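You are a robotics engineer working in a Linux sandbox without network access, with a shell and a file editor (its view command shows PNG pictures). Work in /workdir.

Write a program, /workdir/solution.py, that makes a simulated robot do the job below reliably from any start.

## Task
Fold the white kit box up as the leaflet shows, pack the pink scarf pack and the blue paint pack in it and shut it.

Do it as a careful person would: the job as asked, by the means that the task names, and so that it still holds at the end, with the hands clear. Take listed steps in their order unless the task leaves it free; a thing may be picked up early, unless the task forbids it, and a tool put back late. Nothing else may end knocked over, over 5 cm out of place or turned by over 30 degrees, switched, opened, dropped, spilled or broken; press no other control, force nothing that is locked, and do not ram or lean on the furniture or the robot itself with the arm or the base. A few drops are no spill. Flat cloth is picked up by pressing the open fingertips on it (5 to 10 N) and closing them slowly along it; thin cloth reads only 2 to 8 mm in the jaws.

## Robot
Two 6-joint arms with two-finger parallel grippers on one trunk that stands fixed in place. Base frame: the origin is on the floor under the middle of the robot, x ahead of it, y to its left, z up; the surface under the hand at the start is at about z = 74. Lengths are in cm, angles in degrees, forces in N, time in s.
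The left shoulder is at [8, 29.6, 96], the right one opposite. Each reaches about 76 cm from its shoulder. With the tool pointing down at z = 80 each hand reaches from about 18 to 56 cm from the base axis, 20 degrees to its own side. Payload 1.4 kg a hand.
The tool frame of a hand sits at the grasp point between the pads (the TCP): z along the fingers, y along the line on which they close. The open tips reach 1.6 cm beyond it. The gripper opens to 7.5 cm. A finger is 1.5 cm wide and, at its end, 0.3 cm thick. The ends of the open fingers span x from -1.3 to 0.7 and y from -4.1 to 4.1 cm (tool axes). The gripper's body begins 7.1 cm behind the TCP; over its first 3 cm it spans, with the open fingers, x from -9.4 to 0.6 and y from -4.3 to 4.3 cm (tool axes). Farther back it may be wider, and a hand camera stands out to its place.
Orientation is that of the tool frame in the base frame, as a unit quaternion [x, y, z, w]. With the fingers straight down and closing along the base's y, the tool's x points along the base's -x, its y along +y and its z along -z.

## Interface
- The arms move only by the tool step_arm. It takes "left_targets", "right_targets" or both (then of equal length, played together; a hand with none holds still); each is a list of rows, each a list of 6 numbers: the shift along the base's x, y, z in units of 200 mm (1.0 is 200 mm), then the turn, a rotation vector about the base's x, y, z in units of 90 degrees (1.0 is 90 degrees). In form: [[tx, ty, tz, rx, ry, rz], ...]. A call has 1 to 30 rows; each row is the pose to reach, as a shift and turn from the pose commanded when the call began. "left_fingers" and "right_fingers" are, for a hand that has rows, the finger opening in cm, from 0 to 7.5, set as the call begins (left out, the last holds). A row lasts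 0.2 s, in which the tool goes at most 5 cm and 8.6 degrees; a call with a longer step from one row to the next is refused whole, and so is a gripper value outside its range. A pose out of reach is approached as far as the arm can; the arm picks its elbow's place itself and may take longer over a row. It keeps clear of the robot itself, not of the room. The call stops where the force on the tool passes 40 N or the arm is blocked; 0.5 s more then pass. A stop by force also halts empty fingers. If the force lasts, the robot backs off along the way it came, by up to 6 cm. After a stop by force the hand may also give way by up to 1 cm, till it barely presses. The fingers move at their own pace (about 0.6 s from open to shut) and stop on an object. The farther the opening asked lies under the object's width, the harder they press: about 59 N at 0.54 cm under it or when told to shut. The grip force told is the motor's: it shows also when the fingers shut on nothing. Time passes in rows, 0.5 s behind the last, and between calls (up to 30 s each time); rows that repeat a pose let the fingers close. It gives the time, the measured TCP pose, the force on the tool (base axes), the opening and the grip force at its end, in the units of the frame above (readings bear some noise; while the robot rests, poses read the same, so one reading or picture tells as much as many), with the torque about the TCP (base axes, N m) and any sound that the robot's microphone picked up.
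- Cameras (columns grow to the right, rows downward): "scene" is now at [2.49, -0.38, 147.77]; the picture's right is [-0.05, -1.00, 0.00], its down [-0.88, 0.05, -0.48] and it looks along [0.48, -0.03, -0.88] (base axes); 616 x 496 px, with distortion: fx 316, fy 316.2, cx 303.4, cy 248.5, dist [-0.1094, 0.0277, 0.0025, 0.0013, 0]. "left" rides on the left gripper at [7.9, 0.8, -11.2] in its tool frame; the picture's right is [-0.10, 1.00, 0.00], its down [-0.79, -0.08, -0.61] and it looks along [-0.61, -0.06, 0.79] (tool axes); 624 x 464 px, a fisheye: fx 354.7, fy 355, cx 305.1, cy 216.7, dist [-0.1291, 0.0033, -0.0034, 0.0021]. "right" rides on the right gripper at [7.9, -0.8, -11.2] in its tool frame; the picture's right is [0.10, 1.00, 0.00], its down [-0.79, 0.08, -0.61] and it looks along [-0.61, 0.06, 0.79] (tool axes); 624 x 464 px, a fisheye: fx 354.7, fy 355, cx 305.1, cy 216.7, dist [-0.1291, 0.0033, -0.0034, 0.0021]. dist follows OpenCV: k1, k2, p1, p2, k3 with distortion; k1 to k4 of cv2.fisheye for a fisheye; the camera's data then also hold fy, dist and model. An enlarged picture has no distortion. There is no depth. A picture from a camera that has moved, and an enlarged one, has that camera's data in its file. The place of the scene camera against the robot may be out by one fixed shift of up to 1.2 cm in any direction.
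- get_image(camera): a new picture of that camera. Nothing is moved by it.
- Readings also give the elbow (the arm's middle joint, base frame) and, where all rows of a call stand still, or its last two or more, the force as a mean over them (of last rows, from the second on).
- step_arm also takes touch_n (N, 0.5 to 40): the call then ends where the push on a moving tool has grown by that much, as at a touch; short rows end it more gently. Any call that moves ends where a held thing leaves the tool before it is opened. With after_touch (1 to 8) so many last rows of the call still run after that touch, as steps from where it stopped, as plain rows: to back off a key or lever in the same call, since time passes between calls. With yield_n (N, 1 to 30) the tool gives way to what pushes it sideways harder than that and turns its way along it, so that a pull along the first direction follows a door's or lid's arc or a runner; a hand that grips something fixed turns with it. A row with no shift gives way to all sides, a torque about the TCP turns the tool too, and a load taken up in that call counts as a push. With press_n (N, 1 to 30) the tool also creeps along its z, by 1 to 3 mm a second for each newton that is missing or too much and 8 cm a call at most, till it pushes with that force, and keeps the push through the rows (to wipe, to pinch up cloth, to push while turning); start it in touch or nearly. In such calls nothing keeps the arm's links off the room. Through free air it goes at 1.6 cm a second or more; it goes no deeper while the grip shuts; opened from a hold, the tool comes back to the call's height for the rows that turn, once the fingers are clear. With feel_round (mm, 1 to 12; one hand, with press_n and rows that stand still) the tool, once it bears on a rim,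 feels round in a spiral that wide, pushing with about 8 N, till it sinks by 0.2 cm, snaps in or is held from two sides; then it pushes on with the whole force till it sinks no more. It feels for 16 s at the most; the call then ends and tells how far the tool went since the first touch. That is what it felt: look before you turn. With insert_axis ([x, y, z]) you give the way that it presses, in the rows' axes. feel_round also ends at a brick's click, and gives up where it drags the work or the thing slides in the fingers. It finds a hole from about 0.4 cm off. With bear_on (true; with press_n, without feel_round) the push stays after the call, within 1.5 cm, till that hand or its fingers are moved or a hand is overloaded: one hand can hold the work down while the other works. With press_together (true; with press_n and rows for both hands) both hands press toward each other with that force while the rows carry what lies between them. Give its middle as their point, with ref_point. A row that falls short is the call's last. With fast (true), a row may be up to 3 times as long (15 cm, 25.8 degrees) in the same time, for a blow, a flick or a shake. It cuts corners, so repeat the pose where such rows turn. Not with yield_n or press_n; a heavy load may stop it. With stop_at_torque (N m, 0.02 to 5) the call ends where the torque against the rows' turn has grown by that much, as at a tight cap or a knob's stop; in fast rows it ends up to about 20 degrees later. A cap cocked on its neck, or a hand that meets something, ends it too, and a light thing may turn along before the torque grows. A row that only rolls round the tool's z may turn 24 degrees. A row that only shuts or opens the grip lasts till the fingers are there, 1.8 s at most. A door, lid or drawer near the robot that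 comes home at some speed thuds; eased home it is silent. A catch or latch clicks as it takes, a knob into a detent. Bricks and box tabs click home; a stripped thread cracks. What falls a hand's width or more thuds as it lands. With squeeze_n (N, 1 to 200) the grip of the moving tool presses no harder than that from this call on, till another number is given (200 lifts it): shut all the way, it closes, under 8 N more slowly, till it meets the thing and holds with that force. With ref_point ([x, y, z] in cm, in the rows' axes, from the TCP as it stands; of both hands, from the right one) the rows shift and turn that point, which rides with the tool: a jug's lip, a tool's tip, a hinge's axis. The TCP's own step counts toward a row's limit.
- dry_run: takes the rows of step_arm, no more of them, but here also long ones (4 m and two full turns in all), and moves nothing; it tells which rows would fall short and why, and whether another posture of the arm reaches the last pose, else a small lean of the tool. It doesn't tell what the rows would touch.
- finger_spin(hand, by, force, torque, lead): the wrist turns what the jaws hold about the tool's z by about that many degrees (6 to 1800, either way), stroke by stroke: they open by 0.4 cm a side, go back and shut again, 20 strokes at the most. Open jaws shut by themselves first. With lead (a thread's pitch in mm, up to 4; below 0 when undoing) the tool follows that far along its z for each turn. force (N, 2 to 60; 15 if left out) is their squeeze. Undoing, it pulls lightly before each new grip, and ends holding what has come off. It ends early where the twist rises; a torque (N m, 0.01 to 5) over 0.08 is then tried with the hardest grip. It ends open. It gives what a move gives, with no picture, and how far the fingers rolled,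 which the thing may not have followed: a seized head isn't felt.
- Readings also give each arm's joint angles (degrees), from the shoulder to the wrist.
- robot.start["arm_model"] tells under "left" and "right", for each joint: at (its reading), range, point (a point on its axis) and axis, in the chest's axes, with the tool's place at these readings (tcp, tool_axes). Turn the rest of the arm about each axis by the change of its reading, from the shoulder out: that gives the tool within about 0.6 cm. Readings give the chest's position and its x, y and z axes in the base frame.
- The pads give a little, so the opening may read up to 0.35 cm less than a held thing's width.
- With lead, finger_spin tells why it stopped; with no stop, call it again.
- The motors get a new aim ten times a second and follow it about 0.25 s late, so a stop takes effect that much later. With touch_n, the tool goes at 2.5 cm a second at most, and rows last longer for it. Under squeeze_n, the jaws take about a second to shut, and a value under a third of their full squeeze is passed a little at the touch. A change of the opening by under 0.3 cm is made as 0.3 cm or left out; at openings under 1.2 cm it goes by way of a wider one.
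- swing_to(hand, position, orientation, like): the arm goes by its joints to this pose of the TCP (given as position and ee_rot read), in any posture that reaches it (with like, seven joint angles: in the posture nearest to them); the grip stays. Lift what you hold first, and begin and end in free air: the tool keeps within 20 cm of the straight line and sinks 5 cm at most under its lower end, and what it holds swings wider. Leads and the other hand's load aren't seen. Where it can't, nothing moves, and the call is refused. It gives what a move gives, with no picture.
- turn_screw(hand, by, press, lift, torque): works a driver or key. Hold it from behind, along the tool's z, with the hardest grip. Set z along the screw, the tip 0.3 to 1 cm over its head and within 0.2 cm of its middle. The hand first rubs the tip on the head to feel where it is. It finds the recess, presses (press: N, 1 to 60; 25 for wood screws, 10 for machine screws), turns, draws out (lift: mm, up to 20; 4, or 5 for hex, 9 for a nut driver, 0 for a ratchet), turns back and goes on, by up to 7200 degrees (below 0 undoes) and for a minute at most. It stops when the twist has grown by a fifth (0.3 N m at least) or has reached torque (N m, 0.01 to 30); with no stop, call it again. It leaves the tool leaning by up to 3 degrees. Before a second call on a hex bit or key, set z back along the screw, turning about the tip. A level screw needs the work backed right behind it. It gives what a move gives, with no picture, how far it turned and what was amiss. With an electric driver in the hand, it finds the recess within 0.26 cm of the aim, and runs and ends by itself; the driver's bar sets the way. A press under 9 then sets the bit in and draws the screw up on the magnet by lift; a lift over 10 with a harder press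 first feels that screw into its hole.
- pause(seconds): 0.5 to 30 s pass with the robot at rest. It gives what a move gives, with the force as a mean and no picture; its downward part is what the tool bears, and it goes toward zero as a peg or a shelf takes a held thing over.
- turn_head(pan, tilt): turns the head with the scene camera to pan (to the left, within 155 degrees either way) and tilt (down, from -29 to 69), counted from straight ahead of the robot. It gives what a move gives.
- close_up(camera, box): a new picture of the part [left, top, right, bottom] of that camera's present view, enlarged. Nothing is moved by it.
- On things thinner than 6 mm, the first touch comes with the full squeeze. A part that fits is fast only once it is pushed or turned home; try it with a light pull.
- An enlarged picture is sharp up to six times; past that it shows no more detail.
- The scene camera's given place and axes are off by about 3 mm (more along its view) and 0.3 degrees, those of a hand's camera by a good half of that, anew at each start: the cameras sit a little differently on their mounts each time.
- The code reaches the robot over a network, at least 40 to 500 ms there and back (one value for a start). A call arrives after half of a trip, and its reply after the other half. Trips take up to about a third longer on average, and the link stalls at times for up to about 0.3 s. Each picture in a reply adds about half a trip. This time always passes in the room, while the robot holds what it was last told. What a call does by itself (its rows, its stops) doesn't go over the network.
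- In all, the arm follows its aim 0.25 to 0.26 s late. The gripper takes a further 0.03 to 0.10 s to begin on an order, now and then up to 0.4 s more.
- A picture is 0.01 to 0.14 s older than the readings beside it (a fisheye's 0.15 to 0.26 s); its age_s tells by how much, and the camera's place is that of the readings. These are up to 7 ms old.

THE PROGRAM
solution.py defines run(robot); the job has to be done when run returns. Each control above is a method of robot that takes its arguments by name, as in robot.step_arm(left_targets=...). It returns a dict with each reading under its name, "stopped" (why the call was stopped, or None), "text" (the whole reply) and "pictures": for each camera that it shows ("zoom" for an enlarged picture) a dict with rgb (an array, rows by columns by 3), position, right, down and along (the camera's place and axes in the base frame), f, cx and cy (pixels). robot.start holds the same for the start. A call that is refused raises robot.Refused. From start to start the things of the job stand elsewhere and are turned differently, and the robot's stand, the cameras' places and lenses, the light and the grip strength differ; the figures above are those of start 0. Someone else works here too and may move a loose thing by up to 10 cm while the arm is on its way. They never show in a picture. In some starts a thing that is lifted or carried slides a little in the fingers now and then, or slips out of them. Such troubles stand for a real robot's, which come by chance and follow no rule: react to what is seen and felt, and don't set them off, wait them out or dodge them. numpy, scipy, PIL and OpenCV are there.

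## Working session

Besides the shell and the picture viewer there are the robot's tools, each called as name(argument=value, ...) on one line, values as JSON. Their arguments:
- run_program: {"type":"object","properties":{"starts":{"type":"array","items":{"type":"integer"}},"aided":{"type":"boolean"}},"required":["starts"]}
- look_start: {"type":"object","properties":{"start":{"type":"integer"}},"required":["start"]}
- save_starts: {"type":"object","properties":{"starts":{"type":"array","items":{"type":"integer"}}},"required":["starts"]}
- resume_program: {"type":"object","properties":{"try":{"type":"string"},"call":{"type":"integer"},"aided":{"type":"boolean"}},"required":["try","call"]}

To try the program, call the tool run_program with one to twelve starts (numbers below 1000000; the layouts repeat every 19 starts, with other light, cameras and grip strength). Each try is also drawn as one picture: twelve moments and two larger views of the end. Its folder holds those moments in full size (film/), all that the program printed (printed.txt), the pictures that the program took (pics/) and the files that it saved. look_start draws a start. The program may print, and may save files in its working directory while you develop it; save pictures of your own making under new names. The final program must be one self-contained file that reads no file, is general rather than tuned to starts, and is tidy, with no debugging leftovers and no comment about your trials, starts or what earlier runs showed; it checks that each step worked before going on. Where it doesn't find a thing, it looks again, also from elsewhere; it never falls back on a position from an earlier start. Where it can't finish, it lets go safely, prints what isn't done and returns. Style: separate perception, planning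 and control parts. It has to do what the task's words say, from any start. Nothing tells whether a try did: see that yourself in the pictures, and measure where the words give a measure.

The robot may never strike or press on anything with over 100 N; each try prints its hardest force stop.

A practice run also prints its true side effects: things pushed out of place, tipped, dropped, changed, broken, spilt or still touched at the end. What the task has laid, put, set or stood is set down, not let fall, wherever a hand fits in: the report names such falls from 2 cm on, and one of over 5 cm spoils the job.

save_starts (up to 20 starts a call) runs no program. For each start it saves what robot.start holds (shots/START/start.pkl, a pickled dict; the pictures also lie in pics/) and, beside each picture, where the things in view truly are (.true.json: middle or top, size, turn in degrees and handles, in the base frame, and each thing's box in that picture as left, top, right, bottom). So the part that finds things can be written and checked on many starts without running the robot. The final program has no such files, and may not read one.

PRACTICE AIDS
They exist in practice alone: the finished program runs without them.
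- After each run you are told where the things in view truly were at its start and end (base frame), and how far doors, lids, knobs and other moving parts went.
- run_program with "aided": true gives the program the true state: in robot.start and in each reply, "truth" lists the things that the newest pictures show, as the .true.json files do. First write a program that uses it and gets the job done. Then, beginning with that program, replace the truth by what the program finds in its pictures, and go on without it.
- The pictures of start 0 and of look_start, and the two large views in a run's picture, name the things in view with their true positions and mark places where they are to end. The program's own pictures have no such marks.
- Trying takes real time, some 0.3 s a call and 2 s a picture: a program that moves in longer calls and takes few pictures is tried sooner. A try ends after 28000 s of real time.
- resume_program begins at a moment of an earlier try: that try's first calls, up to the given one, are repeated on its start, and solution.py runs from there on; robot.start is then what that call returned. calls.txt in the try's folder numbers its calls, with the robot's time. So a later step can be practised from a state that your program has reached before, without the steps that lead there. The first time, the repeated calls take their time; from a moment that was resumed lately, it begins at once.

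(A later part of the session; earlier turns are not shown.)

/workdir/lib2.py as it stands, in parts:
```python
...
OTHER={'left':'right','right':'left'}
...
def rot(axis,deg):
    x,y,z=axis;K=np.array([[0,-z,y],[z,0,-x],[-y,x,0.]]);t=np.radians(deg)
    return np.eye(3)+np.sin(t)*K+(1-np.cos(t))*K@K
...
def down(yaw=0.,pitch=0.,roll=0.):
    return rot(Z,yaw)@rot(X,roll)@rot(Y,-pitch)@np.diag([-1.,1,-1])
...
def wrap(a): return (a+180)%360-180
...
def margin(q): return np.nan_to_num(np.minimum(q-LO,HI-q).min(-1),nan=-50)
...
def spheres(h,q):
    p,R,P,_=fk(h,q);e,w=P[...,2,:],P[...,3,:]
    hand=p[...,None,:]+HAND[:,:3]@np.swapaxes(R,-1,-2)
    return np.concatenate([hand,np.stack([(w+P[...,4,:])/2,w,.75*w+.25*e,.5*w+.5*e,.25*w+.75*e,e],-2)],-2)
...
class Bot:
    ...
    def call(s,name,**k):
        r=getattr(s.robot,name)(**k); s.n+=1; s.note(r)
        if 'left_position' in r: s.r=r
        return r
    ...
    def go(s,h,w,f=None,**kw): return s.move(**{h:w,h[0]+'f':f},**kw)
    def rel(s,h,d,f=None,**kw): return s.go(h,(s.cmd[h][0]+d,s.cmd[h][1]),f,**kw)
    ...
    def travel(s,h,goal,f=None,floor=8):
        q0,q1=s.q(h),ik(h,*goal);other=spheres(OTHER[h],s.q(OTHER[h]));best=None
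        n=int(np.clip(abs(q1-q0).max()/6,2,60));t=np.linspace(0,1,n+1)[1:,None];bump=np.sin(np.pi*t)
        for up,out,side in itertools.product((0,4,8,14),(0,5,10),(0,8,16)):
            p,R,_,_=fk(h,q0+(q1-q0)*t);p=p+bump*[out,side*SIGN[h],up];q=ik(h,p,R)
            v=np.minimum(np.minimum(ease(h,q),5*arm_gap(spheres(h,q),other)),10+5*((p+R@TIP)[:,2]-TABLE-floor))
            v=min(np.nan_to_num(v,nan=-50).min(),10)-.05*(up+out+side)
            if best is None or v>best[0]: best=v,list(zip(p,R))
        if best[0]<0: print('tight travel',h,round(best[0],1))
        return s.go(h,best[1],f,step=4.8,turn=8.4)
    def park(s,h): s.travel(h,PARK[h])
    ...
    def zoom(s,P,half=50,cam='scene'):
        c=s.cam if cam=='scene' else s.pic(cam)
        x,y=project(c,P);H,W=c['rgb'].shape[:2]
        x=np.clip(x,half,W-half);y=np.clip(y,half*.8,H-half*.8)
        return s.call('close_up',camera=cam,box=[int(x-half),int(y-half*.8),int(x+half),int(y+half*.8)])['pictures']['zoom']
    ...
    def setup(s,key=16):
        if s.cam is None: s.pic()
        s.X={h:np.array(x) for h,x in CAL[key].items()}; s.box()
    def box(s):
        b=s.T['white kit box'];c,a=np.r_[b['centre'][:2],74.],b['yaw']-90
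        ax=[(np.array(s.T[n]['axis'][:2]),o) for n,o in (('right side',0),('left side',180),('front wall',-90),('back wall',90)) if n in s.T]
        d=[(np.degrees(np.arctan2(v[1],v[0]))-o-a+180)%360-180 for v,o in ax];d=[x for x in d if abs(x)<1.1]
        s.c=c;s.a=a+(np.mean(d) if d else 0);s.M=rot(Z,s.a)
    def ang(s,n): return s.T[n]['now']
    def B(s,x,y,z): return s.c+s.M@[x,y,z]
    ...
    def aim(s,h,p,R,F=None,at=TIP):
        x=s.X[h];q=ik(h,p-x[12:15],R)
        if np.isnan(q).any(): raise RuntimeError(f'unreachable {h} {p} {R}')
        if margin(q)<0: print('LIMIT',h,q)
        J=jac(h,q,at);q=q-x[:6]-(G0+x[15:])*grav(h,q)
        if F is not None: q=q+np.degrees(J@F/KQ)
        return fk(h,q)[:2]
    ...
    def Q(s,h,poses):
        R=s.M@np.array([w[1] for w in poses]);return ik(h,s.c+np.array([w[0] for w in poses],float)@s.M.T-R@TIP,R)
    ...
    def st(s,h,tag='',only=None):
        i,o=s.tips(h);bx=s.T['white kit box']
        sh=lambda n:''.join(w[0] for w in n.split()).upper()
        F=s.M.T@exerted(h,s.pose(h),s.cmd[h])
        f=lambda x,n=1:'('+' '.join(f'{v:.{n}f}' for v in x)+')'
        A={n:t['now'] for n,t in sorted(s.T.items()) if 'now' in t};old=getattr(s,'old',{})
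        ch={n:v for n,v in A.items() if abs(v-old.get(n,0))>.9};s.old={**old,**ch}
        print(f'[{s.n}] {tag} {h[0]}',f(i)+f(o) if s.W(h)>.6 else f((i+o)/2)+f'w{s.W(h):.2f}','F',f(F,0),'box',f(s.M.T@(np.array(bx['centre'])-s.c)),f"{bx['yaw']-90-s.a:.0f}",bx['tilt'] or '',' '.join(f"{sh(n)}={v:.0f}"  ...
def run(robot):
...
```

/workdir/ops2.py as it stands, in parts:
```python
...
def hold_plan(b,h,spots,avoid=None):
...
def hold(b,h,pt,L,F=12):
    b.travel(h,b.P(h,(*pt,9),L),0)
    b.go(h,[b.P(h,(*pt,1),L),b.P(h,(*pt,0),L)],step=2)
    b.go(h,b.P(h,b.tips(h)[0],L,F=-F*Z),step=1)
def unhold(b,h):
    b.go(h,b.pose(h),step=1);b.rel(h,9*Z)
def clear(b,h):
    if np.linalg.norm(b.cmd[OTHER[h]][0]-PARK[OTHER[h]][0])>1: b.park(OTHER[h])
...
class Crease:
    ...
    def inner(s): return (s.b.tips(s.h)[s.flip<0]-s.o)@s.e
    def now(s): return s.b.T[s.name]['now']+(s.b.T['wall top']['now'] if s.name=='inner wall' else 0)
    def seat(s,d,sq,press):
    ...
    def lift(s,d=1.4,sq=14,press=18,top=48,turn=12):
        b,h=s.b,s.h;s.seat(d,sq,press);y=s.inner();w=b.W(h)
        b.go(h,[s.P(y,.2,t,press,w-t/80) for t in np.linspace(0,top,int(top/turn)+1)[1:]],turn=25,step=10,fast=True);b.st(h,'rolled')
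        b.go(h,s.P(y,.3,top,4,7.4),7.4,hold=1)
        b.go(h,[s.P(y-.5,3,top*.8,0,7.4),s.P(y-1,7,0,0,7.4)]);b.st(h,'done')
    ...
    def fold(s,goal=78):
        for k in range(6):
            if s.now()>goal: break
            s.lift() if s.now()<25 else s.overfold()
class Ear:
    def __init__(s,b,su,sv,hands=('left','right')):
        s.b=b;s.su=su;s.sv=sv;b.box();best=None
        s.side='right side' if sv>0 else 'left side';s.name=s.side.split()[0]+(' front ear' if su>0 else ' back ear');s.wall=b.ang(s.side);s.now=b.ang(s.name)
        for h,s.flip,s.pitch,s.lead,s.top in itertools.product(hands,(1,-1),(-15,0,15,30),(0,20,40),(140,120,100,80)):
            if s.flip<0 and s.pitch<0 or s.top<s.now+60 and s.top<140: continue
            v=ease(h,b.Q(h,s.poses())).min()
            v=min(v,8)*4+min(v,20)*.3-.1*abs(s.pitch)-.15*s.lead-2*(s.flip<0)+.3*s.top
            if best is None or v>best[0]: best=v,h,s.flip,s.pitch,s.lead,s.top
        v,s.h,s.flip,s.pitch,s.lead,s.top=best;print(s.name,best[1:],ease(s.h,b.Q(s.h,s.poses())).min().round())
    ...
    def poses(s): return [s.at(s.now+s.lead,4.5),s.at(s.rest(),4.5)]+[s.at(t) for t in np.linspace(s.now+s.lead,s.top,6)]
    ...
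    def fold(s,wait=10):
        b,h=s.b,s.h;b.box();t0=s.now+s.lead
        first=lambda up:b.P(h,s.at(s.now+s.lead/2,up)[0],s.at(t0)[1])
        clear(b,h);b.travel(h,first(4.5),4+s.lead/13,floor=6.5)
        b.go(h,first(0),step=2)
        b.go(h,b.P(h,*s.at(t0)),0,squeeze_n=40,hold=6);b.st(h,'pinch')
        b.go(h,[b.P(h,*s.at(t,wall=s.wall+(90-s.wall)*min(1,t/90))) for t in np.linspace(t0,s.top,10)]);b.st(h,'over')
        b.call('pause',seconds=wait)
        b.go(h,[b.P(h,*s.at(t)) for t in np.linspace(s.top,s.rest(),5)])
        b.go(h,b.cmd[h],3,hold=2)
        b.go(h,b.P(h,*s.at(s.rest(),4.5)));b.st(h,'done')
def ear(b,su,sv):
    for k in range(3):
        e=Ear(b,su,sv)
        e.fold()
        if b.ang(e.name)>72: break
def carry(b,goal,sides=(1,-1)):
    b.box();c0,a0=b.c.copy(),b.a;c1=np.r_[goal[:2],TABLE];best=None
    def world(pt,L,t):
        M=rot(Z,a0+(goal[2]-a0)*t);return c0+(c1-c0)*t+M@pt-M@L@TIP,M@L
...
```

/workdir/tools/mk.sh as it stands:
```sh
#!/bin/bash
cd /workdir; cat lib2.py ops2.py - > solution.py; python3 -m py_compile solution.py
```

resume_program(try="024_start16", call=47, aided=true)

```text
start 16: the program crashed; ended at 119 s after 0 calls; force stops 0; side effects: none; picture: runs/028_start16/film.png
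truly, at the start (base frame, cm): white kit box middle [40.0, -0.3, 74.1], turned 141.0 degrees; pink scarf pack middle [65.1, -1.8, 75.0], turned 87.0 degrees; white kit box inside top [39.9, -0.4, 74.3], turned 141.0 degrees; blue paint pack middle [65.9, 16.3, 74.9], turned -165.0 degrees; white kit box back wall middle [33.3, -8.7, 74.1], turned to -0.0 degrees (shut 90.0, open 0.0); white kit box right front ear middle [38.0, 15.1, 74.1], turned to -0.0 degrees (shut 90.0, open 0.0); white kit box lid middle [26.9, -16.6, 74.1], turned to 0.0 degrees (shut 90.0, open 0.0); white kit box right back ear middle [24.6, -1.6, 74.1], turned to 0.0 degrees (shut 90.0, open 0.0); white kit box right side middle [31.2, 6.7, 74.1], turned to 0.0 degrees (shut 90.0, open 0.0); white kit box left back ear middle [42.0, -15.7, 74.1], turned to 0.0 degrees (shut 90.0, open 0.0); white kit box right lid wing middle [18.7, -10.5, 74.1], turned to 0.0 degrees (shut 90.0, open 0.0); white kit box left lid wing middle [34.6, -23.3, 74.1], turned to 0.0 degrees (shut 90.0, open 0.0); white kit box front wall middle [46.7, 8.0, 74.1], turned to -0.0 degrees (shut 90.0, open 0.0); white kit box wall top middle [48.5, 10.3, 74.1], turned to -0.0 degrees (shut 90.0, open 0.0); white kit box inner wall middle [50.3, 12.5, 74.1], turned to -0.0 degrees (shut 90.0, open 0.0); white kit box lid flap middle [20.8, -24.2, 74.1], turned to 0.0 degrees (shut 90.0, open 0.0)
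truly, at the end (base frame, cm): white kit box middle [39.7, 0.3, 74.2], turned 141.0 degrees; pink scarf pack middle [65.1, -1.8, 75.0], turned 87.0 degrees; white kit box inside top [39.6, 0.1, 74.3], turned 141.0 degrees; blue paint pack middle [65.9, 16.3, 74.9], turned -165.0 degrees; kit box leaflet middle [49.0, -30.0, 87.3], turned -132.0 degrees; white kit box lid flap middle [20.6, -23.7, 74.2], turned to 0.0 degrees (shut 90.0, open 0.0); white kit box left lid wing middle [34.4, -22.7, 74.2], turned to 0.7 degrees (shut 90.0, open 0.0); white kit box lid middle [26.6, -16.1, 74.1], turned to 0.1 degrees (shut 90.0, open 0.0); white kit box right front ear middle [39.4, 14.3, 76.7], turned to -0.8 degrees (shut 90.0, open 0.0); white kit box left back ear middle [40.0, -13.7, 76.7], turned to -0.8 degrees (shut 90.0, open 0.0); white kit box right lid wing middle [18.5, -10.0, 74.2], turned to 0.4 degrees (shut 90.0, open 0.0); white kit box back wall middle [33.0, -8.1, 74.2], turned to -0.1 degrees (shut 90.0, open 0.0); white kit box right side middle [32.7, 5.9, 76.7], turned to 82.8 degrees (shut 90.0, open 0.0); white kit box inner wall middle [50.0, 13.1, 74.2], turned to 0.0 degrees (shut 90.0, open 0.0); white kit box wall top middle [48.2, 10.9, 74.1], turned to 0.0 degrees (shut 90.0, open 0.0); white kit box right back ear middle [26.0, -2.4, 76.7], turned to -0.7 degrees (shut 90.0, open 0.0)
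truly, parts that move: white kit box back wall turns from 90 (shut) to 0 (open) degrees: -0 at the start, -0.1 to -0 on the way, -0.1 at the end; white kit box right front ear turns from 90 (shut) to 0 (open) degrees: -0 at the start, -0.8 to -0 on the way, -0.8 at the end; white kit box lid turns from 90 (shut) to 0 (open) degrees: 0 at the start, 0 to 0.1 on the way, 0.1 at the end; white kit box right back ear turns from 90 (shut) to 0 (open) degrees: 0 at the start, -0.7 to 0 on the way, -0.7 at the end; white kit box right side turns from 90 (shut) to 0 (open) degrees: 0 at the start, 0 to 82.8 on the way, 82.8 at the end; white kit box left back ear turns from 90 (shut) to 0 (open) degrees: 0 at the start, -0.8 to 0 on the way, -0.8 at the end; white kit box right lid wing turns from 90 (shut) to 0 (open) degrees: 0 at the start, 0 to 0.4 on the way, 0.4 at the end; white kit box left lid wing turns from 90 (shut) to 0 (open) degrees: 0 at the start, 0 to 0.7 on the way, 0.7 at the end
[0]  l (19.6 29.8 22.3)(25.2 34.8 22.2) F (0 0 0) box (0.0 0.0 0.2) -1  RS=83
Traceback (most recent call last):
  File "solution.py", line 200, in run
    try: exp(b)
         ~~~^^^
  File "solution.py", line 314, in exp
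    carry(b,(32,-4,51))
    ~~~~~^^^^^^^^^^^^^^
  File "solution.py", line 301, in carry
    W=rot(X,sv*(b.ang('right side' if sv>0 else 'left side')-90));pt=np.array([u,sv*8.65,.125])+W@[0,0,2.6];L=W@down(flip,pitch)
                ~~~~~^^^^^^^^^^^^^^^^^^^^^^^^^^^^^^^^^^^^^^^
  File "solution.py", line 170, in ang
    def ang(s,n): return s.T[n]['now']
                         ~~~^^^
KeyError: 'left side'
```

```bash
cd /workdir; sed -i "s/    def ang(s,n): return s.T\[n\]\['now'\]/    def ang(s,n): return s.T[n]['now'] if n in s.T else 84 if 'side' in n else 0/" lib2.py; sed -i "s/    def now(s): return s.b.T\[s.name\]\['now'\]+(s.b.T\['wall top'\]\['now'\] if/    def now(s): return s.b.ang(s.name)+(s.b.ang('wall top') if/" ops2.py
tools/mk.sh <<'E'
def exp(b):
    b.setup(16);b.st('left')
    carry(b,(32,-4,51))
    c=Crease(b,'inner wall',shift=3)
    for k in range(4):
        if c.now()<25: c.lift(d=1.8)
    for su,sv in ((1,1),(1,-1),(-1,1),(-1,-1)): ear(b,su,sv)
    b.park('left');b.park('right')
    b.zoom(b.B(5,0,2),80)
E
```

```text
(no output)
```

resume_program(try="024_start16", call=47, aided=true)

```text
start 16: the program ran to its end; ended at 418 s after 105 calls; force stops 2, the hardest at 48 N; side effects: none; picture: runs/029_start16/film.png
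truly, at the start (base frame, cm): white kit box middle [40.0, -0.3, 74.1], turned 141.0 degrees; pink scarf pack middle [65.1, -1.8, 75.0], turned 87.0 degrees; white kit box inside top [39.9, -0.4, 74.3], turned 141.0 degrees; blue paint pack middle [65.9, 16.3, 74.9], turned -165.0 degrees; white kit box back wall middle [33.3, -8.7, 74.1], turned to -0.0 degrees (shut 90.0, open 0.0); white kit box right front ear middle [38.0, 15.1, 74.1], turned to -0.0 degrees (shut 90.0, open 0.0); white kit box lid middle [26.9, -16.6, 74.1], turned to 0.0 degrees (shut 90.0, open 0.0); white kit box right back ear middle [24.6, -1.6, 74.1], turned to 0.0 degrees (shut 90.0, open 0.0); white kit box right side middle [31.2, 6.7, 74.1], turned to 0.0 degrees (shut 90.0, open 0.0); white kit box left back ear middle [42.0, -15.7, 74.1], turned to 0.0 degrees (shut 90.0, open 0.0); white kit box right lid wing middle [18.7, -10.5, 74.1], turned to 0.0 degrees (shut 90.0, open 0.0); white kit box left lid wing middle [34.6, -23.3, 74.1], turned to 0.0 degrees (shut 90.0, open 0.0); white kit box front wall middle [46.7, 8.0, 74.1], turned to -0.0 degrees (shut 90.0, open 0.0); white kit box wall top middle [48.5, 10.3, 74.1], turned to -0.0 degrees (shut 90.0, open 0.0); white kit box inner wall middle [50.3, 12.5, 74.1], turned to -0.0 degrees (shut 90.0, open 0.0); white kit box lid flap middle [20.8, -24.2, 74.1], turned to 0.0 degrees (shut 90.0, open 0.0)
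truly, at the end (base frame, cm): white kit box middle [35.1, -17.9, 74.2], turned 126.0 degrees; pink scarf pack middle [65.1, -1.8, 75.0], turned 87.0 degrees; white kit box inside top [35.0, -18.0, 74.3], turned 126.0 degrees; blue paint pack middle [65.9, 16.3, 74.9], turned -165.0 degrees; white kit box left back ear middle [32.2, -27.7, 77.1], turned to 82.5 degrees (shut 90.0, open 0.0); white kit box left lid wing middle [24.0, -38.6, 74.2], turned to 0.0 degrees (shut 90.0, open 0.0); white kit box lid middle [18.3, -30.3, 74.2], turned to -0.0 degrees (shut 90.0, open 0.0); white kit box back wall middle [26.5, -24.2, 74.2], turned to 0.4 degrees (shut 90.0, open 0.0); white kit box left side middle [40.5, -25.2, 76.7], turned to 81.7 degrees (shut 90.0, open 0.0); white kit box lid flap middle [10.4, -36.0, 74.2], turned to 0.2 degrees (shut 90.0, open 0.0); white kit box right back ear middle [21.2, -16.9, 76.7], turned to -0.5 degrees (shut 90.0, open 0.0); kit box leaflet middle [54.3, -30.9, 87.3], turned -120.0 degrees; white kit box right lid wing middle [12.0, -22.3, 74.2], turned to -0.0 degrees (shut 90.0, open 0.0); white kit box left front ear middle [45.4, -18.0, 77.2], turned to 81.6 degrees (shut 90.0, open 0.0); white kit box right side middle [29.8, -10.6, 76.7], turned to 81.2 degrees (shut 90.0, open 0.0); white kit box right front ear middle [38.4, -7.7, 77.2], turned to 73.7 degrees (shut 90.0, open 0.0)
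truly, parts that move: white kit box back wall turns from 90 (shut) to 0 (open) degrees: -0 at the start, -1.9 to 1 on the way, 0.4 at the end; white kit box right front ear turns from 90 (shut) to 0 (open) degrees: -0 at the start, -1.5 to 141.2 on the way, 73.7 at the end; white kit box lid turns from 90 (shut) to 0 (open) degrees: 0 at the start, -0.7 to 0.1 on the way, -0 at the end; white kit box right back ear turns from 90 (shut) to 0 (open) degrees: 0 at the start, -0.7 to 0 on the way, -0.5 at the end; white kit box right side turns from 90 (shut) to 0 (open) degrees: 0 at the start, 0 to 90.3 on the way, 81.2 at the end; white kit box left back ear turns from 90 (shut) to 0 (open) degrees: 0 at the start, -0.8 to 138.8 on the way, 82.5 at the end; white kit box right lid wing turns from 90 (shut) to 0 (open) degrees: 0 at the start, -0.2 to 0.4 on the way, -0 at the end; white kit box left lid wing turns from 90 (shut) to 0 (open) degrees: 0 at the start, -0.4 to 0.8 on the way, 0 at the end
 meet the robot's body; short by 1.4 cm and 6.0 degree stops so far: 3, the hardest at 48 N
[78] done r (-8.7 5.5 2.5)(-5.9 6.3 2.4) F (0 0 0) box (0.0 0.0 0.1) -1  
right back ear ('right', 1, -15, 20, 140) -17.0
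tight travel right -17.7
[79] STOP right p [ 20.16 -33.16  80.83] p-cmd [ 5.49  1.4  -1.79] right hand out of reach, approached as far as the arm can: row 13 (row 13: the arm would meet the robot's body; short by 0.5 cm and 4.0 degr stops so far: 3, the hardest at 48 N
[80] STOP right p [ 20.16 -33.16  80.83] p-cmd [5.52 1.36 2.73] right hand out of reach, approached as far as the arm can: row 1 (row 1: the arm would meet the robot's body; short by 1.3 cm and 7.0 degree stops so far: 3, the hardest at 48 N
[81] STOP right p [ 20.07 -33.12  80.85] p-cmd [4.86 1.24 2.66] right hand out of reach, approached as far as the arm can: row 1 (row 1: the arm would meet the robot's body; short by 1.1 cm and 7.0 degree stops so far: 3, the hardest at 48 N
[81] pinch r (-10.6 3.7 5.3)(-9.5 2.9 5.4) F (0 0 0) box (0.0 0.0 0.1) -1  
[82] STOP right p [ 20.1  -33.14  80.85] p-cmd [ 3.43 -5.46  2.92] right hand out of reach, approached as far as the arm can: row 1 (row 1: the arm would meet the robot's body; short by 1.1 cm and 7.0 degree stops so far: 3, the hardest at 48 N
[82] over r (-10.0 3.3 5.3)w0.00 F (0 0 0) box (0.0 0.0 0.1) -1  
[84] STOP right p [ 20.1  -33.14  80.85] p-cmd [ 2.53 -2.25  2.34] right hand out of reach, approached as far as the arm can: row 1 (row 1: the arm would meet the robot's body; short by 0.7 cm and 8.0 degree stops so far: 3, the hardest at 48 N
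[86] STOP right p [ 20.09 -33.14  80.85] p-cmd [ 2.48 -2.25 -2.18] right hand out of reach, approached as far as the arm can: row 1 (row 1: the arm would meet the robot's body; short by 0.8 cm and 7.0 degree stops so far: 3, the hardest at 48 N
[86] done r (-11.2 4.2 5.2)(-8.9 2.4 5.4) F (0 0 0) box (0.0 0.0 0.1) -1  
left back ear ('right', -1, 0, 0, 140) 26.0
[89] pinch r (-12.2 -9.3 2.9)w0.23 F (-0 -0 -0) box (0.0 0.0 0.2) -1  
[90] over r (-4.6 -5.8 3.0)w0.23 F (0 -0 -1) box (3.9 -10.6 0.2) 302  LBE=82 LS=89
[94] done r (-9.6 -5.3 8.4)(-6.5 -5.1 8.5) F (-0 -0 0) box (4.5 -12.0 0.1) 307  LBE=37 LS=83
left back ear ('right', -1, 0, 0, 140) 20.0
[97] pinch r (-11.4 -6.3 3.3)w0.23 F (0 0 -1) box (0.0 0.2 0.2) 0  
[98] over r (-4.6 -5.7 3.0)w0.23 F (1 0 -1) box (0.2 0.1 0.3) -2 1 BW=1 LBE=139 LS=89
[102] done r (-9.7 -4.7 7.8)(-6.6 -4.5 7.9) F (-0 -0 1) box (0.3 0.2 0.2) -2  LBE=82 LS=82
```

```bash
cd /workdir; cut -c1-170 runs/029_start16/printed.txt | head -60
```

```text
[0]  l (19.6 29.8 22.3)(25.2 34.8 22.2) F (0 0 0) box (0.0 0.0 0.2) -1  RS=83
carry 23.5 right [ 0.   -8.92  2.71]
carried [32.  -3.7 74. ] 51.07245640720771
inner wall (np.float64(17.031222920257036), 'left', 1, 0, array([13.93,  3.  ,  0.  ]))
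[10] seat l (11.8 3.1 -0.1)(19.0 3.1 -0.3) F (1 0 -16) box (0.1 0.1 0.2) -0  LS=84
[11] rolled l (11.8 3.0 0.1)(14.6 3.1 2.9) F (2 -0 -14) box (-0.1 0.1 0.2) -0  IW=2 WT=16
[13] done l (10.7 3.1 6.7)(18.1 3.1 6.7) F (0 0 1) box (-0.1 0.0 0.2) -0  
[16] seat l (12.0 3.1 -0.1)(18.7 3.1 -0.3) F (1 0 -16) box (0.1 -0.0 0.2) -0  
[17] rolled l (12.1 3.1 0.1)(15.8 3.1 4.1) F (1 -0 -15) box (0.1 -0.0 0.2) -0  IW=17 WT=61
[19] done l (10.9 2.9 6.9)(18.3 2.9 6.8) F (0 0 1) box (0.1 0.1 0.2) -0  IW=3 WT=26
right front ear ('left', 1, 0, 0, 140) 30.0
[22] pinch l (11.1 8.8 2.4)w0.23 F (0 1 1) box (0.0 0.0 0.2) -0  
   !! stopped in row 19 (left hand): the held thing left the tool; the commanded pose is now the measured one
[23] STOP left p [30.38  4.22 78.18] p-cmd [ 0.04 -0.12 -0.19] stopped in row 19 (left hand): the held thing left the tool; the commanded pose is now the measured one
[23] over l (5.1 6.4 2.3)w0.00 F (0 0 0) box (-8.6 2.1 0.2) -18  LS=82 RFE=-2 RS=76
[27] done l (6.5 5.6 7.3)(9.4 5.8 7.3) F (-0 -0 1) box (-8.5 2.3 0.2) -17  
right front ear ('left', 1, 0, 0, 120) 10.0
[30] pinch l (11.2 9.2 2.7)w0.23 F (-0 -1 -1) box (0.0 0.0 0.2) 0  
[31] over l (6.2 5.3 2.8)w0.23 F (0 0 -1) box (-0.2 0.0 0.2) -2  RFE=118 RS=90
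[35] done l (7.3 5.7 7.7)(10.2 6.6 7.5) F (0 0 1) box (-0.3 0.2 0.2) -1  RFE=69 RS=76
right front ear ('right', -1, 0, 40, 140) 4.0
[39] pinch r (6.3 5.3 3.8)w0.21 F (0 0 1) box (0.6 0.8 0.2) 2  RFE=113 RS=77
[40] over r (4.4 5.8 2.7)w0.23 F (0 0 1) box (0.8 0.5 0.3) 1 1 RFE=141 RS=90
[44] done r (7.8 4.9 8.2)(4.9 5.9 8.0) F (0 0 1) box (0.7 1.0 0.2) 3  RFE=84 RS=76
left front ear ('left', -1, 15, 40, 140) 15.0
[48] pinch l (11.1 -6.1 3.3)(11.6 -6.8 3.2) F (-0 0 0) box (-3.0 1.5 0.2) 7  LFE=3 LS=71
   !! stopped in row 18 (left hand): the held thing left the tool; the commanded pose is now the measured one
[49] STOP left p [31.43 -9.01 78.99] p-cmd [0.19 0.73 0.15] stopped in row 18 (left hand): the held thing left the tool; the commanded pose is now the measured one
[49] over l (5.0 -5.4 3.1)w0.00 F (0 0 0) box (-10.2 -10.8 0.2) 53  LFE=-2 LS=73 RFE=77 WT=24
[53] done l (6.6 -4.5 7.7)(9.6 -4.7 7.6) F (-0 -1 1) box (-10.2 -10.9 0.2) 53  
left front ear ('right', -1, 0, 20, 140) 21.0
[57] pinch r (11.8 -8.0 3.3)w0.21 F (0 -0 -1) box (-0.4 -0.0 0.2) -358  LFE=16 RFE=74 RS=81
[58] over r (4.4 -5.8 3.1)w0.23 F (0 -0 -1) box (-0.4 -0.1 0.2) -358  LFE=138 LS=91
[62] done r (6.5 -5.2 8.4)(9.6 -5.4 8.3) F (0 -1 2) box (-0.3 -0.2 0.1) -359  LFE=82 LS=74
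right back ear ('right', 1, -15, 20, 140) -17.0
tight travel right -17.4
[63] STOP right p [ 20.79 -33.38  84.12] p-cmd [6.12 1.18 1.5 ] right hand out of reach, approached as far as the arm can: row 11 (row 11: the arm would meet the robot's 
[64] STOP right p [ 19.97 -33.61  83.32] p-cmd [5.33 0.91 5.22] right hand out of reach, approached as far as the arm can: row 1 (row 1: the arm would meet the robot's bo
[65] STOP right p [ 19.97 -33.59  83.31] p-cmd [4.76 0.77 5.12] right hand out of reach, approached as far as the arm can: row 1 (row 1: the arm would meet the robot's bo
[65] pinch r (-11.2 4.4 7.6)(-9.5 2.2 7.9) F (0 0 0) box (0.0 0.0 0.1) -1  
[66] STOP right p [ 19.19 -33.67  82.52] p-cmd [ 2.52 -5.99  4.59] right hand out of reach, approached as far as the arm can: row 1 (row 1: the arm would meet the robot's
[66] over r (-10.4 4.1 7.0)w0.00 F (0 0 0) box (0.0 0.0 0.1) -1  
[68] STOP right p [ 19.18 -33.66  82.52] p-cmd [ 1.61 -2.77  4.01] right hand out of reach, approached as far as the arm can: row 1 (row 1: the arm would meet the robot's
[70] STOP right p [ 19.17 -33.64  82.5 ] p-cmd [ 1.56 -2.75 -0.53] right hand out of reach, approached as far as the arm can: row 1 (row 1: the arm would meet the robot's
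[70] done r (-11.2 5.4 6.8)(-9.6 2.9 7.1) F (0 0 0) box (0.0 0.0 0.1) -1  
right back ear ('right', 1, -15, 20, 140) -17.0
tight travel right -17.4
[71] STOP right p [ 19.76 -33.61  82.66] p-cmd [5.09 0.95 0.04] right hand out of reach, approached as far as the arm can: row 1 (row 1: the arm would meet the robot's bo
[72] STOP right p [ 21.43 -34.39  82.82] p-cmd [6.79 0.13 4.72] stops so far: 2, the hardest at 48 N stopped in row 4 (right hand): the force on the tool passed its limit
[73] STOP right p [ 21.31 -35.7   80.92] p-cmd [ 6.1  -1.34  2.73] stops so far: 3, the hardest at 48 N stopped in row 4 (right hand): the force on the tool passed its li
[73] pinch r (-12.7 2.7 4.9)(-12.1 0.3 5.8) F (0 0 0) box (0.0 0.0 0.1) -1  
[74] STOP right p [ 17.26 -29.77  77.45] p-cmd [ 0.59 -2.09 -0.48] right hand out of reach, approached as far as the arm can: row 16 (row 16: the arm would meet the robot
[74] over r (-8.4 5.7 2.1)(-5.9 6.5 2.0) F (0 0 0) box (0.0 0.0 0.1) -1  
[76] STOP right p [ 17.24 -29.77  77.45] p-cmd [-0.33  1.12 -1.06] right hand out of reach, approached as far as the arm can: row 1 (row 1: the arm would meet the robot's
[78] STOP right p [ 17.42 -29.95  77.85] p-cmd [-0.19  0.94 -5.18] right hand out of reach, approached as far as the arm can: row 1 (row 1: the arm would meet the robot's
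[78] done r (-8.7 5.5 2.5)(-5.9 6.3 2.4) F (0 0 0) box (0.0 0.0 0.1) -1  
right back ear ('right', 1, -15, 20, 140) -17.0
tight travel right -17.7
[79] STOP right p [ 20.16 -33.16  80.83] p-cmd [ 5.49  1.4  -1.79] right hand out of reach, approached as far as the arm can: row 13 (row 13: the arm would meet the robot
[80] STOP right p [ 20.16 -33.16  80.83] p-cmd [5.52 1.36 2.73] right hand out of reach, approached as far as the arm can: row 1 (row 1: the arm would meet the robot's bo
```

View /workdir/runs/029_start16/film.png

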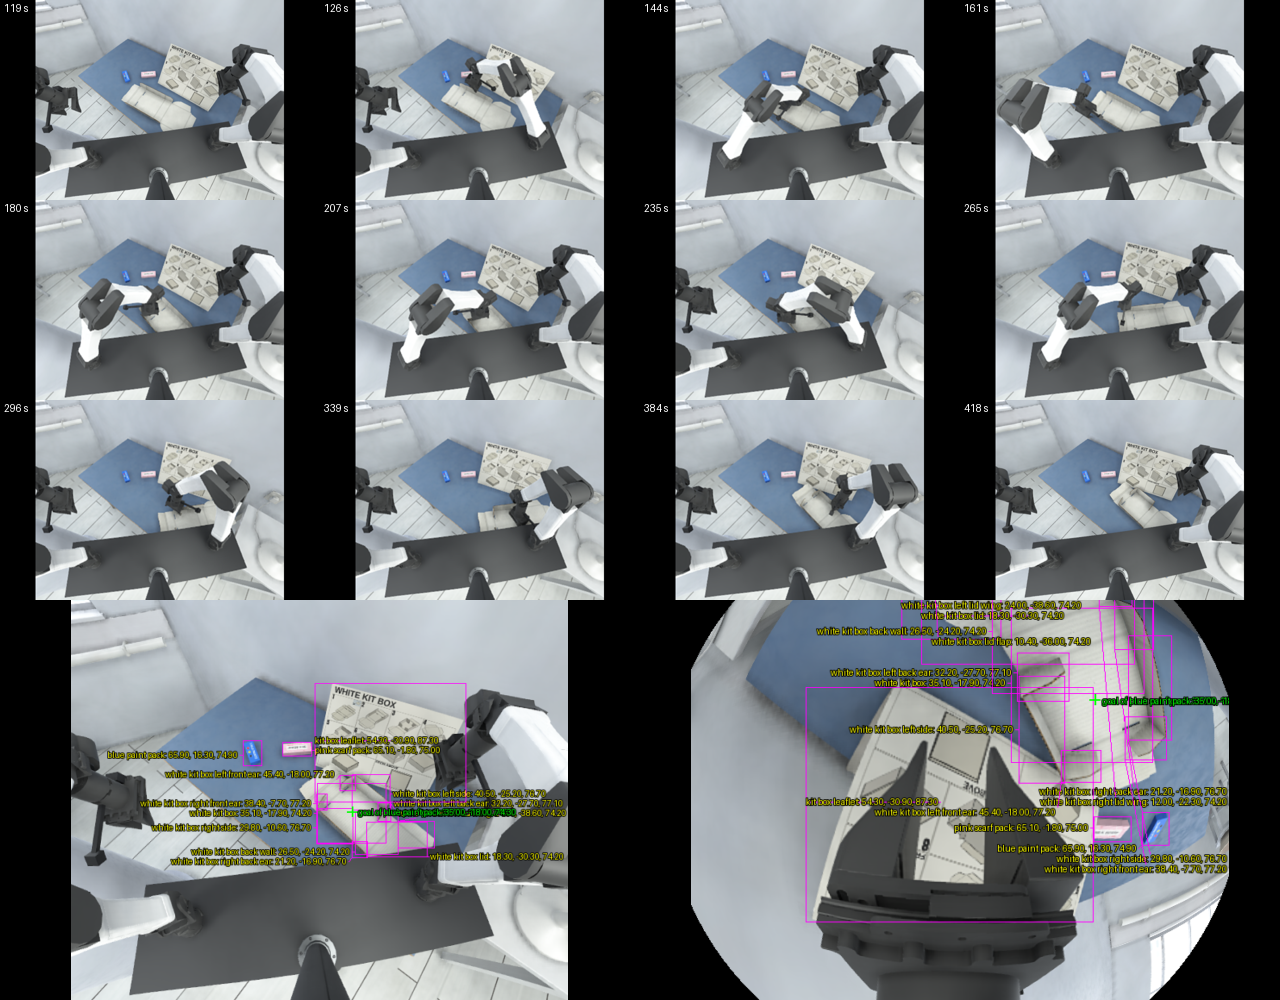

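```bash
cd /workdir; python3 - <<'E'
s=open('ops2.py').read()
s=s.replace('''def ear(b,su,sv):
    for k in range(3):
        e=Ear(b,su,sv)
        e.fold()
''','''def ear(b,su,sv):
    for k in range(3):
        e=Ear(b,su,sv);o=OTHER[e.h]
        spots=[(u,v) for u in (-26,-21,-16,-1,2,12,16) for v in ((-2,2) if -10<u<10 else (-6,0,6)) if np.hypot(u-su*7.8,v-sv*8.6)>12 and (u<-15 or su<0 or u<10)]
        H=hold_plan(b,o,spots,spheres(e.h,b.Q(e.h,e.poses())))
        clear(b,o);hold(b,o,*H)
        e.fold();b.park(e.h);unhold(b,o);b.park(o)
''').replace("clear(b,h);b.travel(h,first(4.5)","b.travel(h,first(4.5)").replace("s.b=b;s.su=su;s.sv=sv;b.box()","s.b=b;s.su=su;s.sv=sv;b.box()")
s=s.replace("        b,h=s.b,s.h;b.box();t0=s.now+s.lead","        b,h=s.b,s.h;t0=s.now+s.lead")
open('ops2.py','w').write(s)
s=open('lib2.py').read()
s=s.replace("if margin(q)<0: print('LIMIT',h,q)","if margin(q)<-2: raise RuntimeError(f'LIMIT {h} {q}')").replace("if best[0]<0: print('tight travel',h,round(best[0],1))","if best[0]<0: print('tight travel',h,round(best[0],1))\n        if best[0]<-10: raise RuntimeError('no way')")
s=s.replace('''f"{bx['yaw']-90-s.a:.0f}"''','''f"{wrap(bx['yaw']-90-s.a):.0f}"''')
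open('lib2.py','w').write(s)
E
tools/mk.sh <<'E'
def exp(b):
    b.setup(16);b.st('left')
    for su,sv in ((-1,1),(-1,-1),(1,1)): ear(b,su,sv)
    carry(b,(33,-4,51))
    ear(b,1,-1)
    b.zoom(b.B(5,0,2),80)
E
```

```text
(no output)
```

resume_program(try="024_start16", call=47, aided=true)

```text
start 16: the program ran to its end; ended at 346 s after 85 calls; force stops 0; side effects: none; picture: runs/030_start16/film.png
truly, at the start (base frame, cm): white kit box middle [40.0, -0.3, 74.1], turned 141.0 degrees; pink scarf pack middle [65.1, -1.8, 75.0], turned 87.0 degrees; white kit box inside top [39.9, -0.4, 74.3], turned 141.0 degrees; blue paint pack middle [65.9, 16.3, 74.9], turned -165.0 degrees; white kit box back wall middle [33.3, -8.7, 74.1], turned to -0.0 degrees (shut 90.0, open 0.0); white kit box right front ear middle [38.0, 15.1, 74.1], turned to -0.0 degrees (shut 90.0, open 0.0); white kit box lid middle [26.9, -16.6, 74.1], turned to 0.0 degrees (shut 90.0, open 0.0); white kit box right back ear middle [24.6, -1.6, 74.1], turned to 0.0 degrees (shut 90.0, open 0.0); white kit box right side middle [31.2, 6.7, 74.1], turned to 0.0 degrees (shut 90.0, open 0.0); white kit box left back ear middle [42.0, -15.7, 74.1], turned to 0.0 degrees (shut 90.0, open 0.0); white kit box right lid wing middle [18.7, -10.5, 74.1], turned to 0.0 degrees (shut 90.0, open 0.0); white kit box left lid wing middle [34.6, -23.3, 74.1], turned to 0.0 degrees (shut 90.0, open 0.0); white kit box front wall middle [46.7, 8.0, 74.1], turned to -0.0 degrees (shut 90.0, open 0.0); white kit box wall top middle [48.5, 10.3, 74.1], turned to -0.0 degrees (shut 90.0, open 0.0); white kit box inner wall middle [50.3, 12.5, 74.1], turned to -0.0 degrees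 (shut 90.0, open 0.0); white kit box lid flap middle [20.8, -24.2, 74.1], turned to 0.0 degrees (shut 90.0, open 0.0)
truly, at the end (base frame, cm): white kit box middle [32.9, -3.6, 74.2], turned 141.0 degrees; pink scarf pack middle [65.1, -1.8, 75.0], turned 87.0 degrees; white kit box inside top [32.8, -3.7, 74.3], turned 141.0 degrees; blue paint pack middle [65.9, 16.3, 74.9], turned -165.0 degrees; white kit box left lid wing middle [27.3, -26.5, 74.2], turned to 0.6 degrees (shut 90.0, open 0.0); kit box leaflet middle [49.0, -30.0, 87.3], turned -132.0 degrees; white kit box lid flap middle [13.4, -27.3, 74.2], turned to 0.1 degrees (shut 90.0, open 0.0); white kit box lid middle [19.6, -19.8, 74.1], turned to 0.0 degrees (shut 90.0, open 0.0); white kit box left back ear middle [32.6, -13.9, 77.1], turned to 82.4 degrees (shut 90.0, open 0.0); white kit box back wall middle [26.1, -11.9, 74.2], turned to -0.0 degrees (shut 90.0, open 0.0); white kit box left side middle [39.9, -9.4, 76.7], turned to 80.4 degrees (shut 90.0, open 0.0); white kit box right lid wing middle [11.5, -13.6, 74.2], turned to 0.3 degrees (shut 90.0, open 0.0); white kit box right front ear middle [33.3, 6.6, 77.1], turned to 82.7 degrees (shut 90.0, open 0.0); white kit box right back ear middle [22.9, -6.0, 77.1], turned to 82.5 degrees (shut 90.0, open 0.0); white kit box inner wall middle [43.3, 9.1, 74.2], turned to 0.3 degrees (shut 90.0, open 0.0); white kit box wall top middle [41.5, 6.9, 74.2], turned to 0.1 degrees (shut 90.0, open 0.0)
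truly, parts that move: white kit box back wall turns from 90 (shut) to 0 (open) degrees: -0 at the start, -0.7 to 0.9 on the way, -0 at the end; white kit box right front ear turns from 90 (shut) to 0 (open) degrees: -0 at the start, -0.8 to 139.3 on the way, 82.7 at the end; white kit box lid turns from 90 (shut) to 0 (open) degrees: 0 at the start, -0.1 to 0.6 on the way, 0 at the end; white kit box right back ear turns from 90 (shut) to 0 (open) degrees: 0 at the start, -0.7 to 139.3 on the way, 82.5 at the end; white kit box right side turns from 90 (shut) to 0 (open) degrees: 0 at the start, 0 to 89.7 on the way, 81.7 at the end; white kit box left back ear turns from 90 (shut) to 0 (open) degrees: 0 at the start, -0.8 to 138.7 on the way, 82.4 at the end; white kit box right lid wing turns from 90 (shut) to 0 (open) degrees: 0 at the start, 0 to 0.4 on the way, 0.3 at the end; white kit box left lid wing turns from 90 (shut) to 0 (open) degrees: 0 at the start, 0 to 0.7 on the way, 0.6 at the end
[0]  l (19.6 29.8 22.3)(25.2 34.8 22.2) F (0 0 0) box (0.0 0.0 0.2) -1  RS=83
right back ear ('left', 1, 0, 40, 140) 20.0
hold right 15 (-26, -6) (0, 15, 45)
[6] pinch l (-11.4 7.0 2.8)(-11.0 6.4 2.8) F (1 -0 0) box (0.1 -0.3 0.2) -1  LS=84 RBE=29
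[7] over l (-4.9 6.0 2.5)w0.21 F (-1 1 0) box (0.0 0.1 0.2) 0  RBE=139 RS=90
[11] done l (-9.6 5.7 7.1)(-6.6 5.5 7.1) F (0 0 1) box (0.0 0.1 0.2) 0  RBE=83 RS=82
left back ear ('right', -1, 0, 0, 120) 25.0
hold left 24 (16, -6) (15, 0, 0)
[21] pinch r (-12.3 -8.9 3.0)w0.23 F (-0 -0 -0) box (-0.1 0.1 0.2) -1  
[22] over r (-5.6 -4.7 3.0)w0.23 F (-1 0 0) box (-0.1 0.1 0.3) -1 1 FW=-3 IW=2 LBE=120 LS=89
[26] done r (-10.8 -5.1 7.6)(-7.9 -4.2 7.7) F (-1 -0 1) box (-0.1 0.1 0.2) -1  FW=-1 IW=1 LBE=71 LS=83
left back ear ('right', 1, -15, 20, 140) 19.0
hold left 20 (16, 6) (15, -15, -45)
[37] pinch r (-7.6 -5.4 3.0)w0.23 F (0 -0 -1) box (0.0 0.0 0.2) -1  LBE=91 LS=82
[38] over r (-5.4 -6.4 2.6)w0.23 F (-0 0 -1) box (-0.1 0.1 0.3) -1 1 FW=-4 IW=2 LBE=139 LS=89
[42] done r (-6.5 -5.4 7.1)(-9.5 -5.4 7.2) F (0 0 0) box (-0.1 0.1 0.2) -1  FW=-1 IW=0 LBE=82 LS=82
right front ear ('left', 1, 0, 0, 140) 43.0
hold right 23 (-16, -6) (15, 0, 45)
[53] pinch l (11.3 8.9 2.5)w0.23 F (-0 0 0) box (0.0 0.0 0.2) -0  
[54] over l (5.0 6.1 2.6)w0.23 F (1 0 -0) box (0.0 0.0 0.2) -0  RFE=139 RS=89
[58] done l (6.4 5.6 7.3)(9.4 5.8 7.2) F (0 0 1) box (0.0 0.0 0.2) -0  RFE=83 RS=82
carry 23.5 right [ 0.   -9.02  2.7 ]
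carried [32.9 -3.6 74. ] 50.71059313749964
left front ear ('left', -1, 30, 40, 140) 32.0
hold right 16 (-21, -6) (-10, 15, 90)
[75] pinch l (11.6 -6.1 3.1)w0.21 F (-0 -1 0) box (0.0 0.0 0.2) 0  LFE=38 LS=80
[76] over l (4.0 -5.4 2.8)w0.21 F (1 -0 -1) box (0.0 0.0 0.2) 0  LFE=138 LS=89
[80] done l (6.7 -4.6 7.8)(9.7 -4.9 7.7) F (0 1 1) box (0.0 0.0 0.2) 0  LFE=82 LS=80
```

```bash
cd /workdir; tail -3 runs/030_start16/calls.txt; cat >> ops2.py <<'E'
def uz(a): return np.array([np.cos(np.radians(a)),0,np.sin(np.radians(a))])
def ridge(al): return np.array([8.15,0,.125])+5.11*uz(al)
def face(al,psi,r):
    """point on the outer face of the inner wall, r from the first top hinge"""
    b1=min(psi,al+90);return ridge(al)+.67*uz(b1)+(r-.67)*uz(psi)+.125*uz(psi-90)
class Front:
    def __init__(s,b,flip=1,pitch=0,h='left'): s.b=b;s.flip=flip;s.pitch=pitch;s.h=h;s.v=2.*flip*Y
    def R(s,roll): return rot(-Y,roll)@down(-90*s.flip,s.pitch)
    def P(s,pt,roll,F=None,y=0): return s.b.P(s.h,pt+s.v,s.R(roll),(0,s.flip*y,1.6),F)
    def state(s): a=s.b.ang('front wall');return a,a+s.b.ang('wall top')+s.b.ang('inner wall')
    def grab(s,tilt=35,W=3):
        b,h=s.b,s.h;b.box();al,psi=s.state();E=ridge(al)+5.5*uz(psi)
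        t=np.array([E[0]-max(0,E[2]-.8)*np.tan(np.radians(tilt))+.1,0,.35]);d=uz(90-tilt)
        b.travel(h,s.P(t+7*d+.4*X,-tilt,y=W/2),W,floor=5)
        b.go(h,[s.P(t+2*d+.4*X,-tilt,y=W/2),s.P(t+.4*X,-tilt,y=W/2),s.P(t-.4*X,-tilt,-X,y=W/2)],step=1.5);b.st(h,'under')
        r=np.linalg.norm(t-.4*X-ridge(al))
        b.go(h,[s.P(ridge(al)+r*uz(a),-tilt,y=W/2*(1-k)) for k,a in zip((.3,.7,1),np.linspace(10,90-tilt,3))],0,squeeze_n=40,hold=4);b.st(h,'pinched')
        s.r=r;return r
    def lead(s,path,tag,F=None):
        s.b.go(s.h,[s.P(ridge(a)+s.r*uz(p),p-90,F) for a,p in path],step=2);s.b.st(s.h,tag)
    def push(s,al,psi,W=6,r=3.6,tilt=-15):
        b,h=s.b,s.h;b.box();y=-W/2-.15
        def at(a,p,F=1,gap=0,y=y):
            n=uz(p-90);roll=np.interp(p,(100,170),(tilt,0));pull=np.interp(p,(170,225),(0,2.5))
            return s.P(face(a,p,r)+gap*n,roll,F*(-3*n+pull*uz(p)),y)
        b.travel(h,s.P(face(al,psi,r)+[1.5,0,5],tilt,y=y),W)
        b.go(h,[at(al,psi,0,1.2),at(al,psi,0)],step=2);b.st(h,'at')
        b.go(h,[at(al+(92-al)*k,psi+(92-al)*k) for k in (.3,.6,1)],step=1.5);b.st(h,'up')
        p0=psi+92-al
        b.go(h,[at(90,p) for p in np.linspace(p0,180,4)],step=1.5);b.st(h,'180')
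        b.go(h,[at(90,p) for p in (195,210,225)],step=1);b.st(h,'225')
        for p,w in ((235,3.6),(250,2.2)):
            b.go(h,at(90,p,.3,y=-w/2-.15),w,squeeze_n=15,hold=3);b.st(h,f'{p}')
        b.go(h,s.P(np.array([7.82,0,face(90,270,r)[2]]),0,-2*Z),0,squeeze_n=25,hold=6);b.st(h,'shut')
        b.go(h,b.cmd[h],3,hold=2);b.rel(h,7*Z);b.st(h,'done')
E
tools/mk.sh <<'E'
def exp(b):
    b.setup(16);b.st('left')
    c=Crease(b,'inner wall',('left',),shift=2.3)
    for k in range(3):
        if c.now()<12: c.lift(d=1.6,top=36)
    f=Front(b,c.flip,c.pitch);f.grab()
    f.lead([(0,a) for a in np.linspace(55,120,6)]+[(10,130),(20,138),(30,142)],'rolled');b.call('pause',seconds=10)
    f.lead([(30,120),(30,100)],'back')
    H=hold_plan(b,'right',[(-3,-3),(-3,2),(-16,-6),(-21,-6),(-16,0)],spheres('left',b.Q('left',[(ridge(a)+f.r*uz(p)+f.v,f.R(p-90)) for a,p in ((30,100),(90,100))])))
    hold(b,'right',*H)
    f.lead([(a,100) for a in np.linspace(30,92,6)],'up',-X);b.call('pause',seconds=10)
    f.lead([(a,a+(110-92)+(92-a)) for a in np.linspace(92,55,4)],'relax')
    b.go('left',b.cmd['left'],3,hold=2);b.rel('left',6*Z);b.st('left','released')
    f.push(*f.state())
    b.park('left');unhold(b,'right');b.park('right');b.st('left')
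    b.zoom(b.B(5,0,2),60)
E
```

```text
130 343.1 s step_arm
131 346.3 s step_arm
132 346.3 s close_up
```

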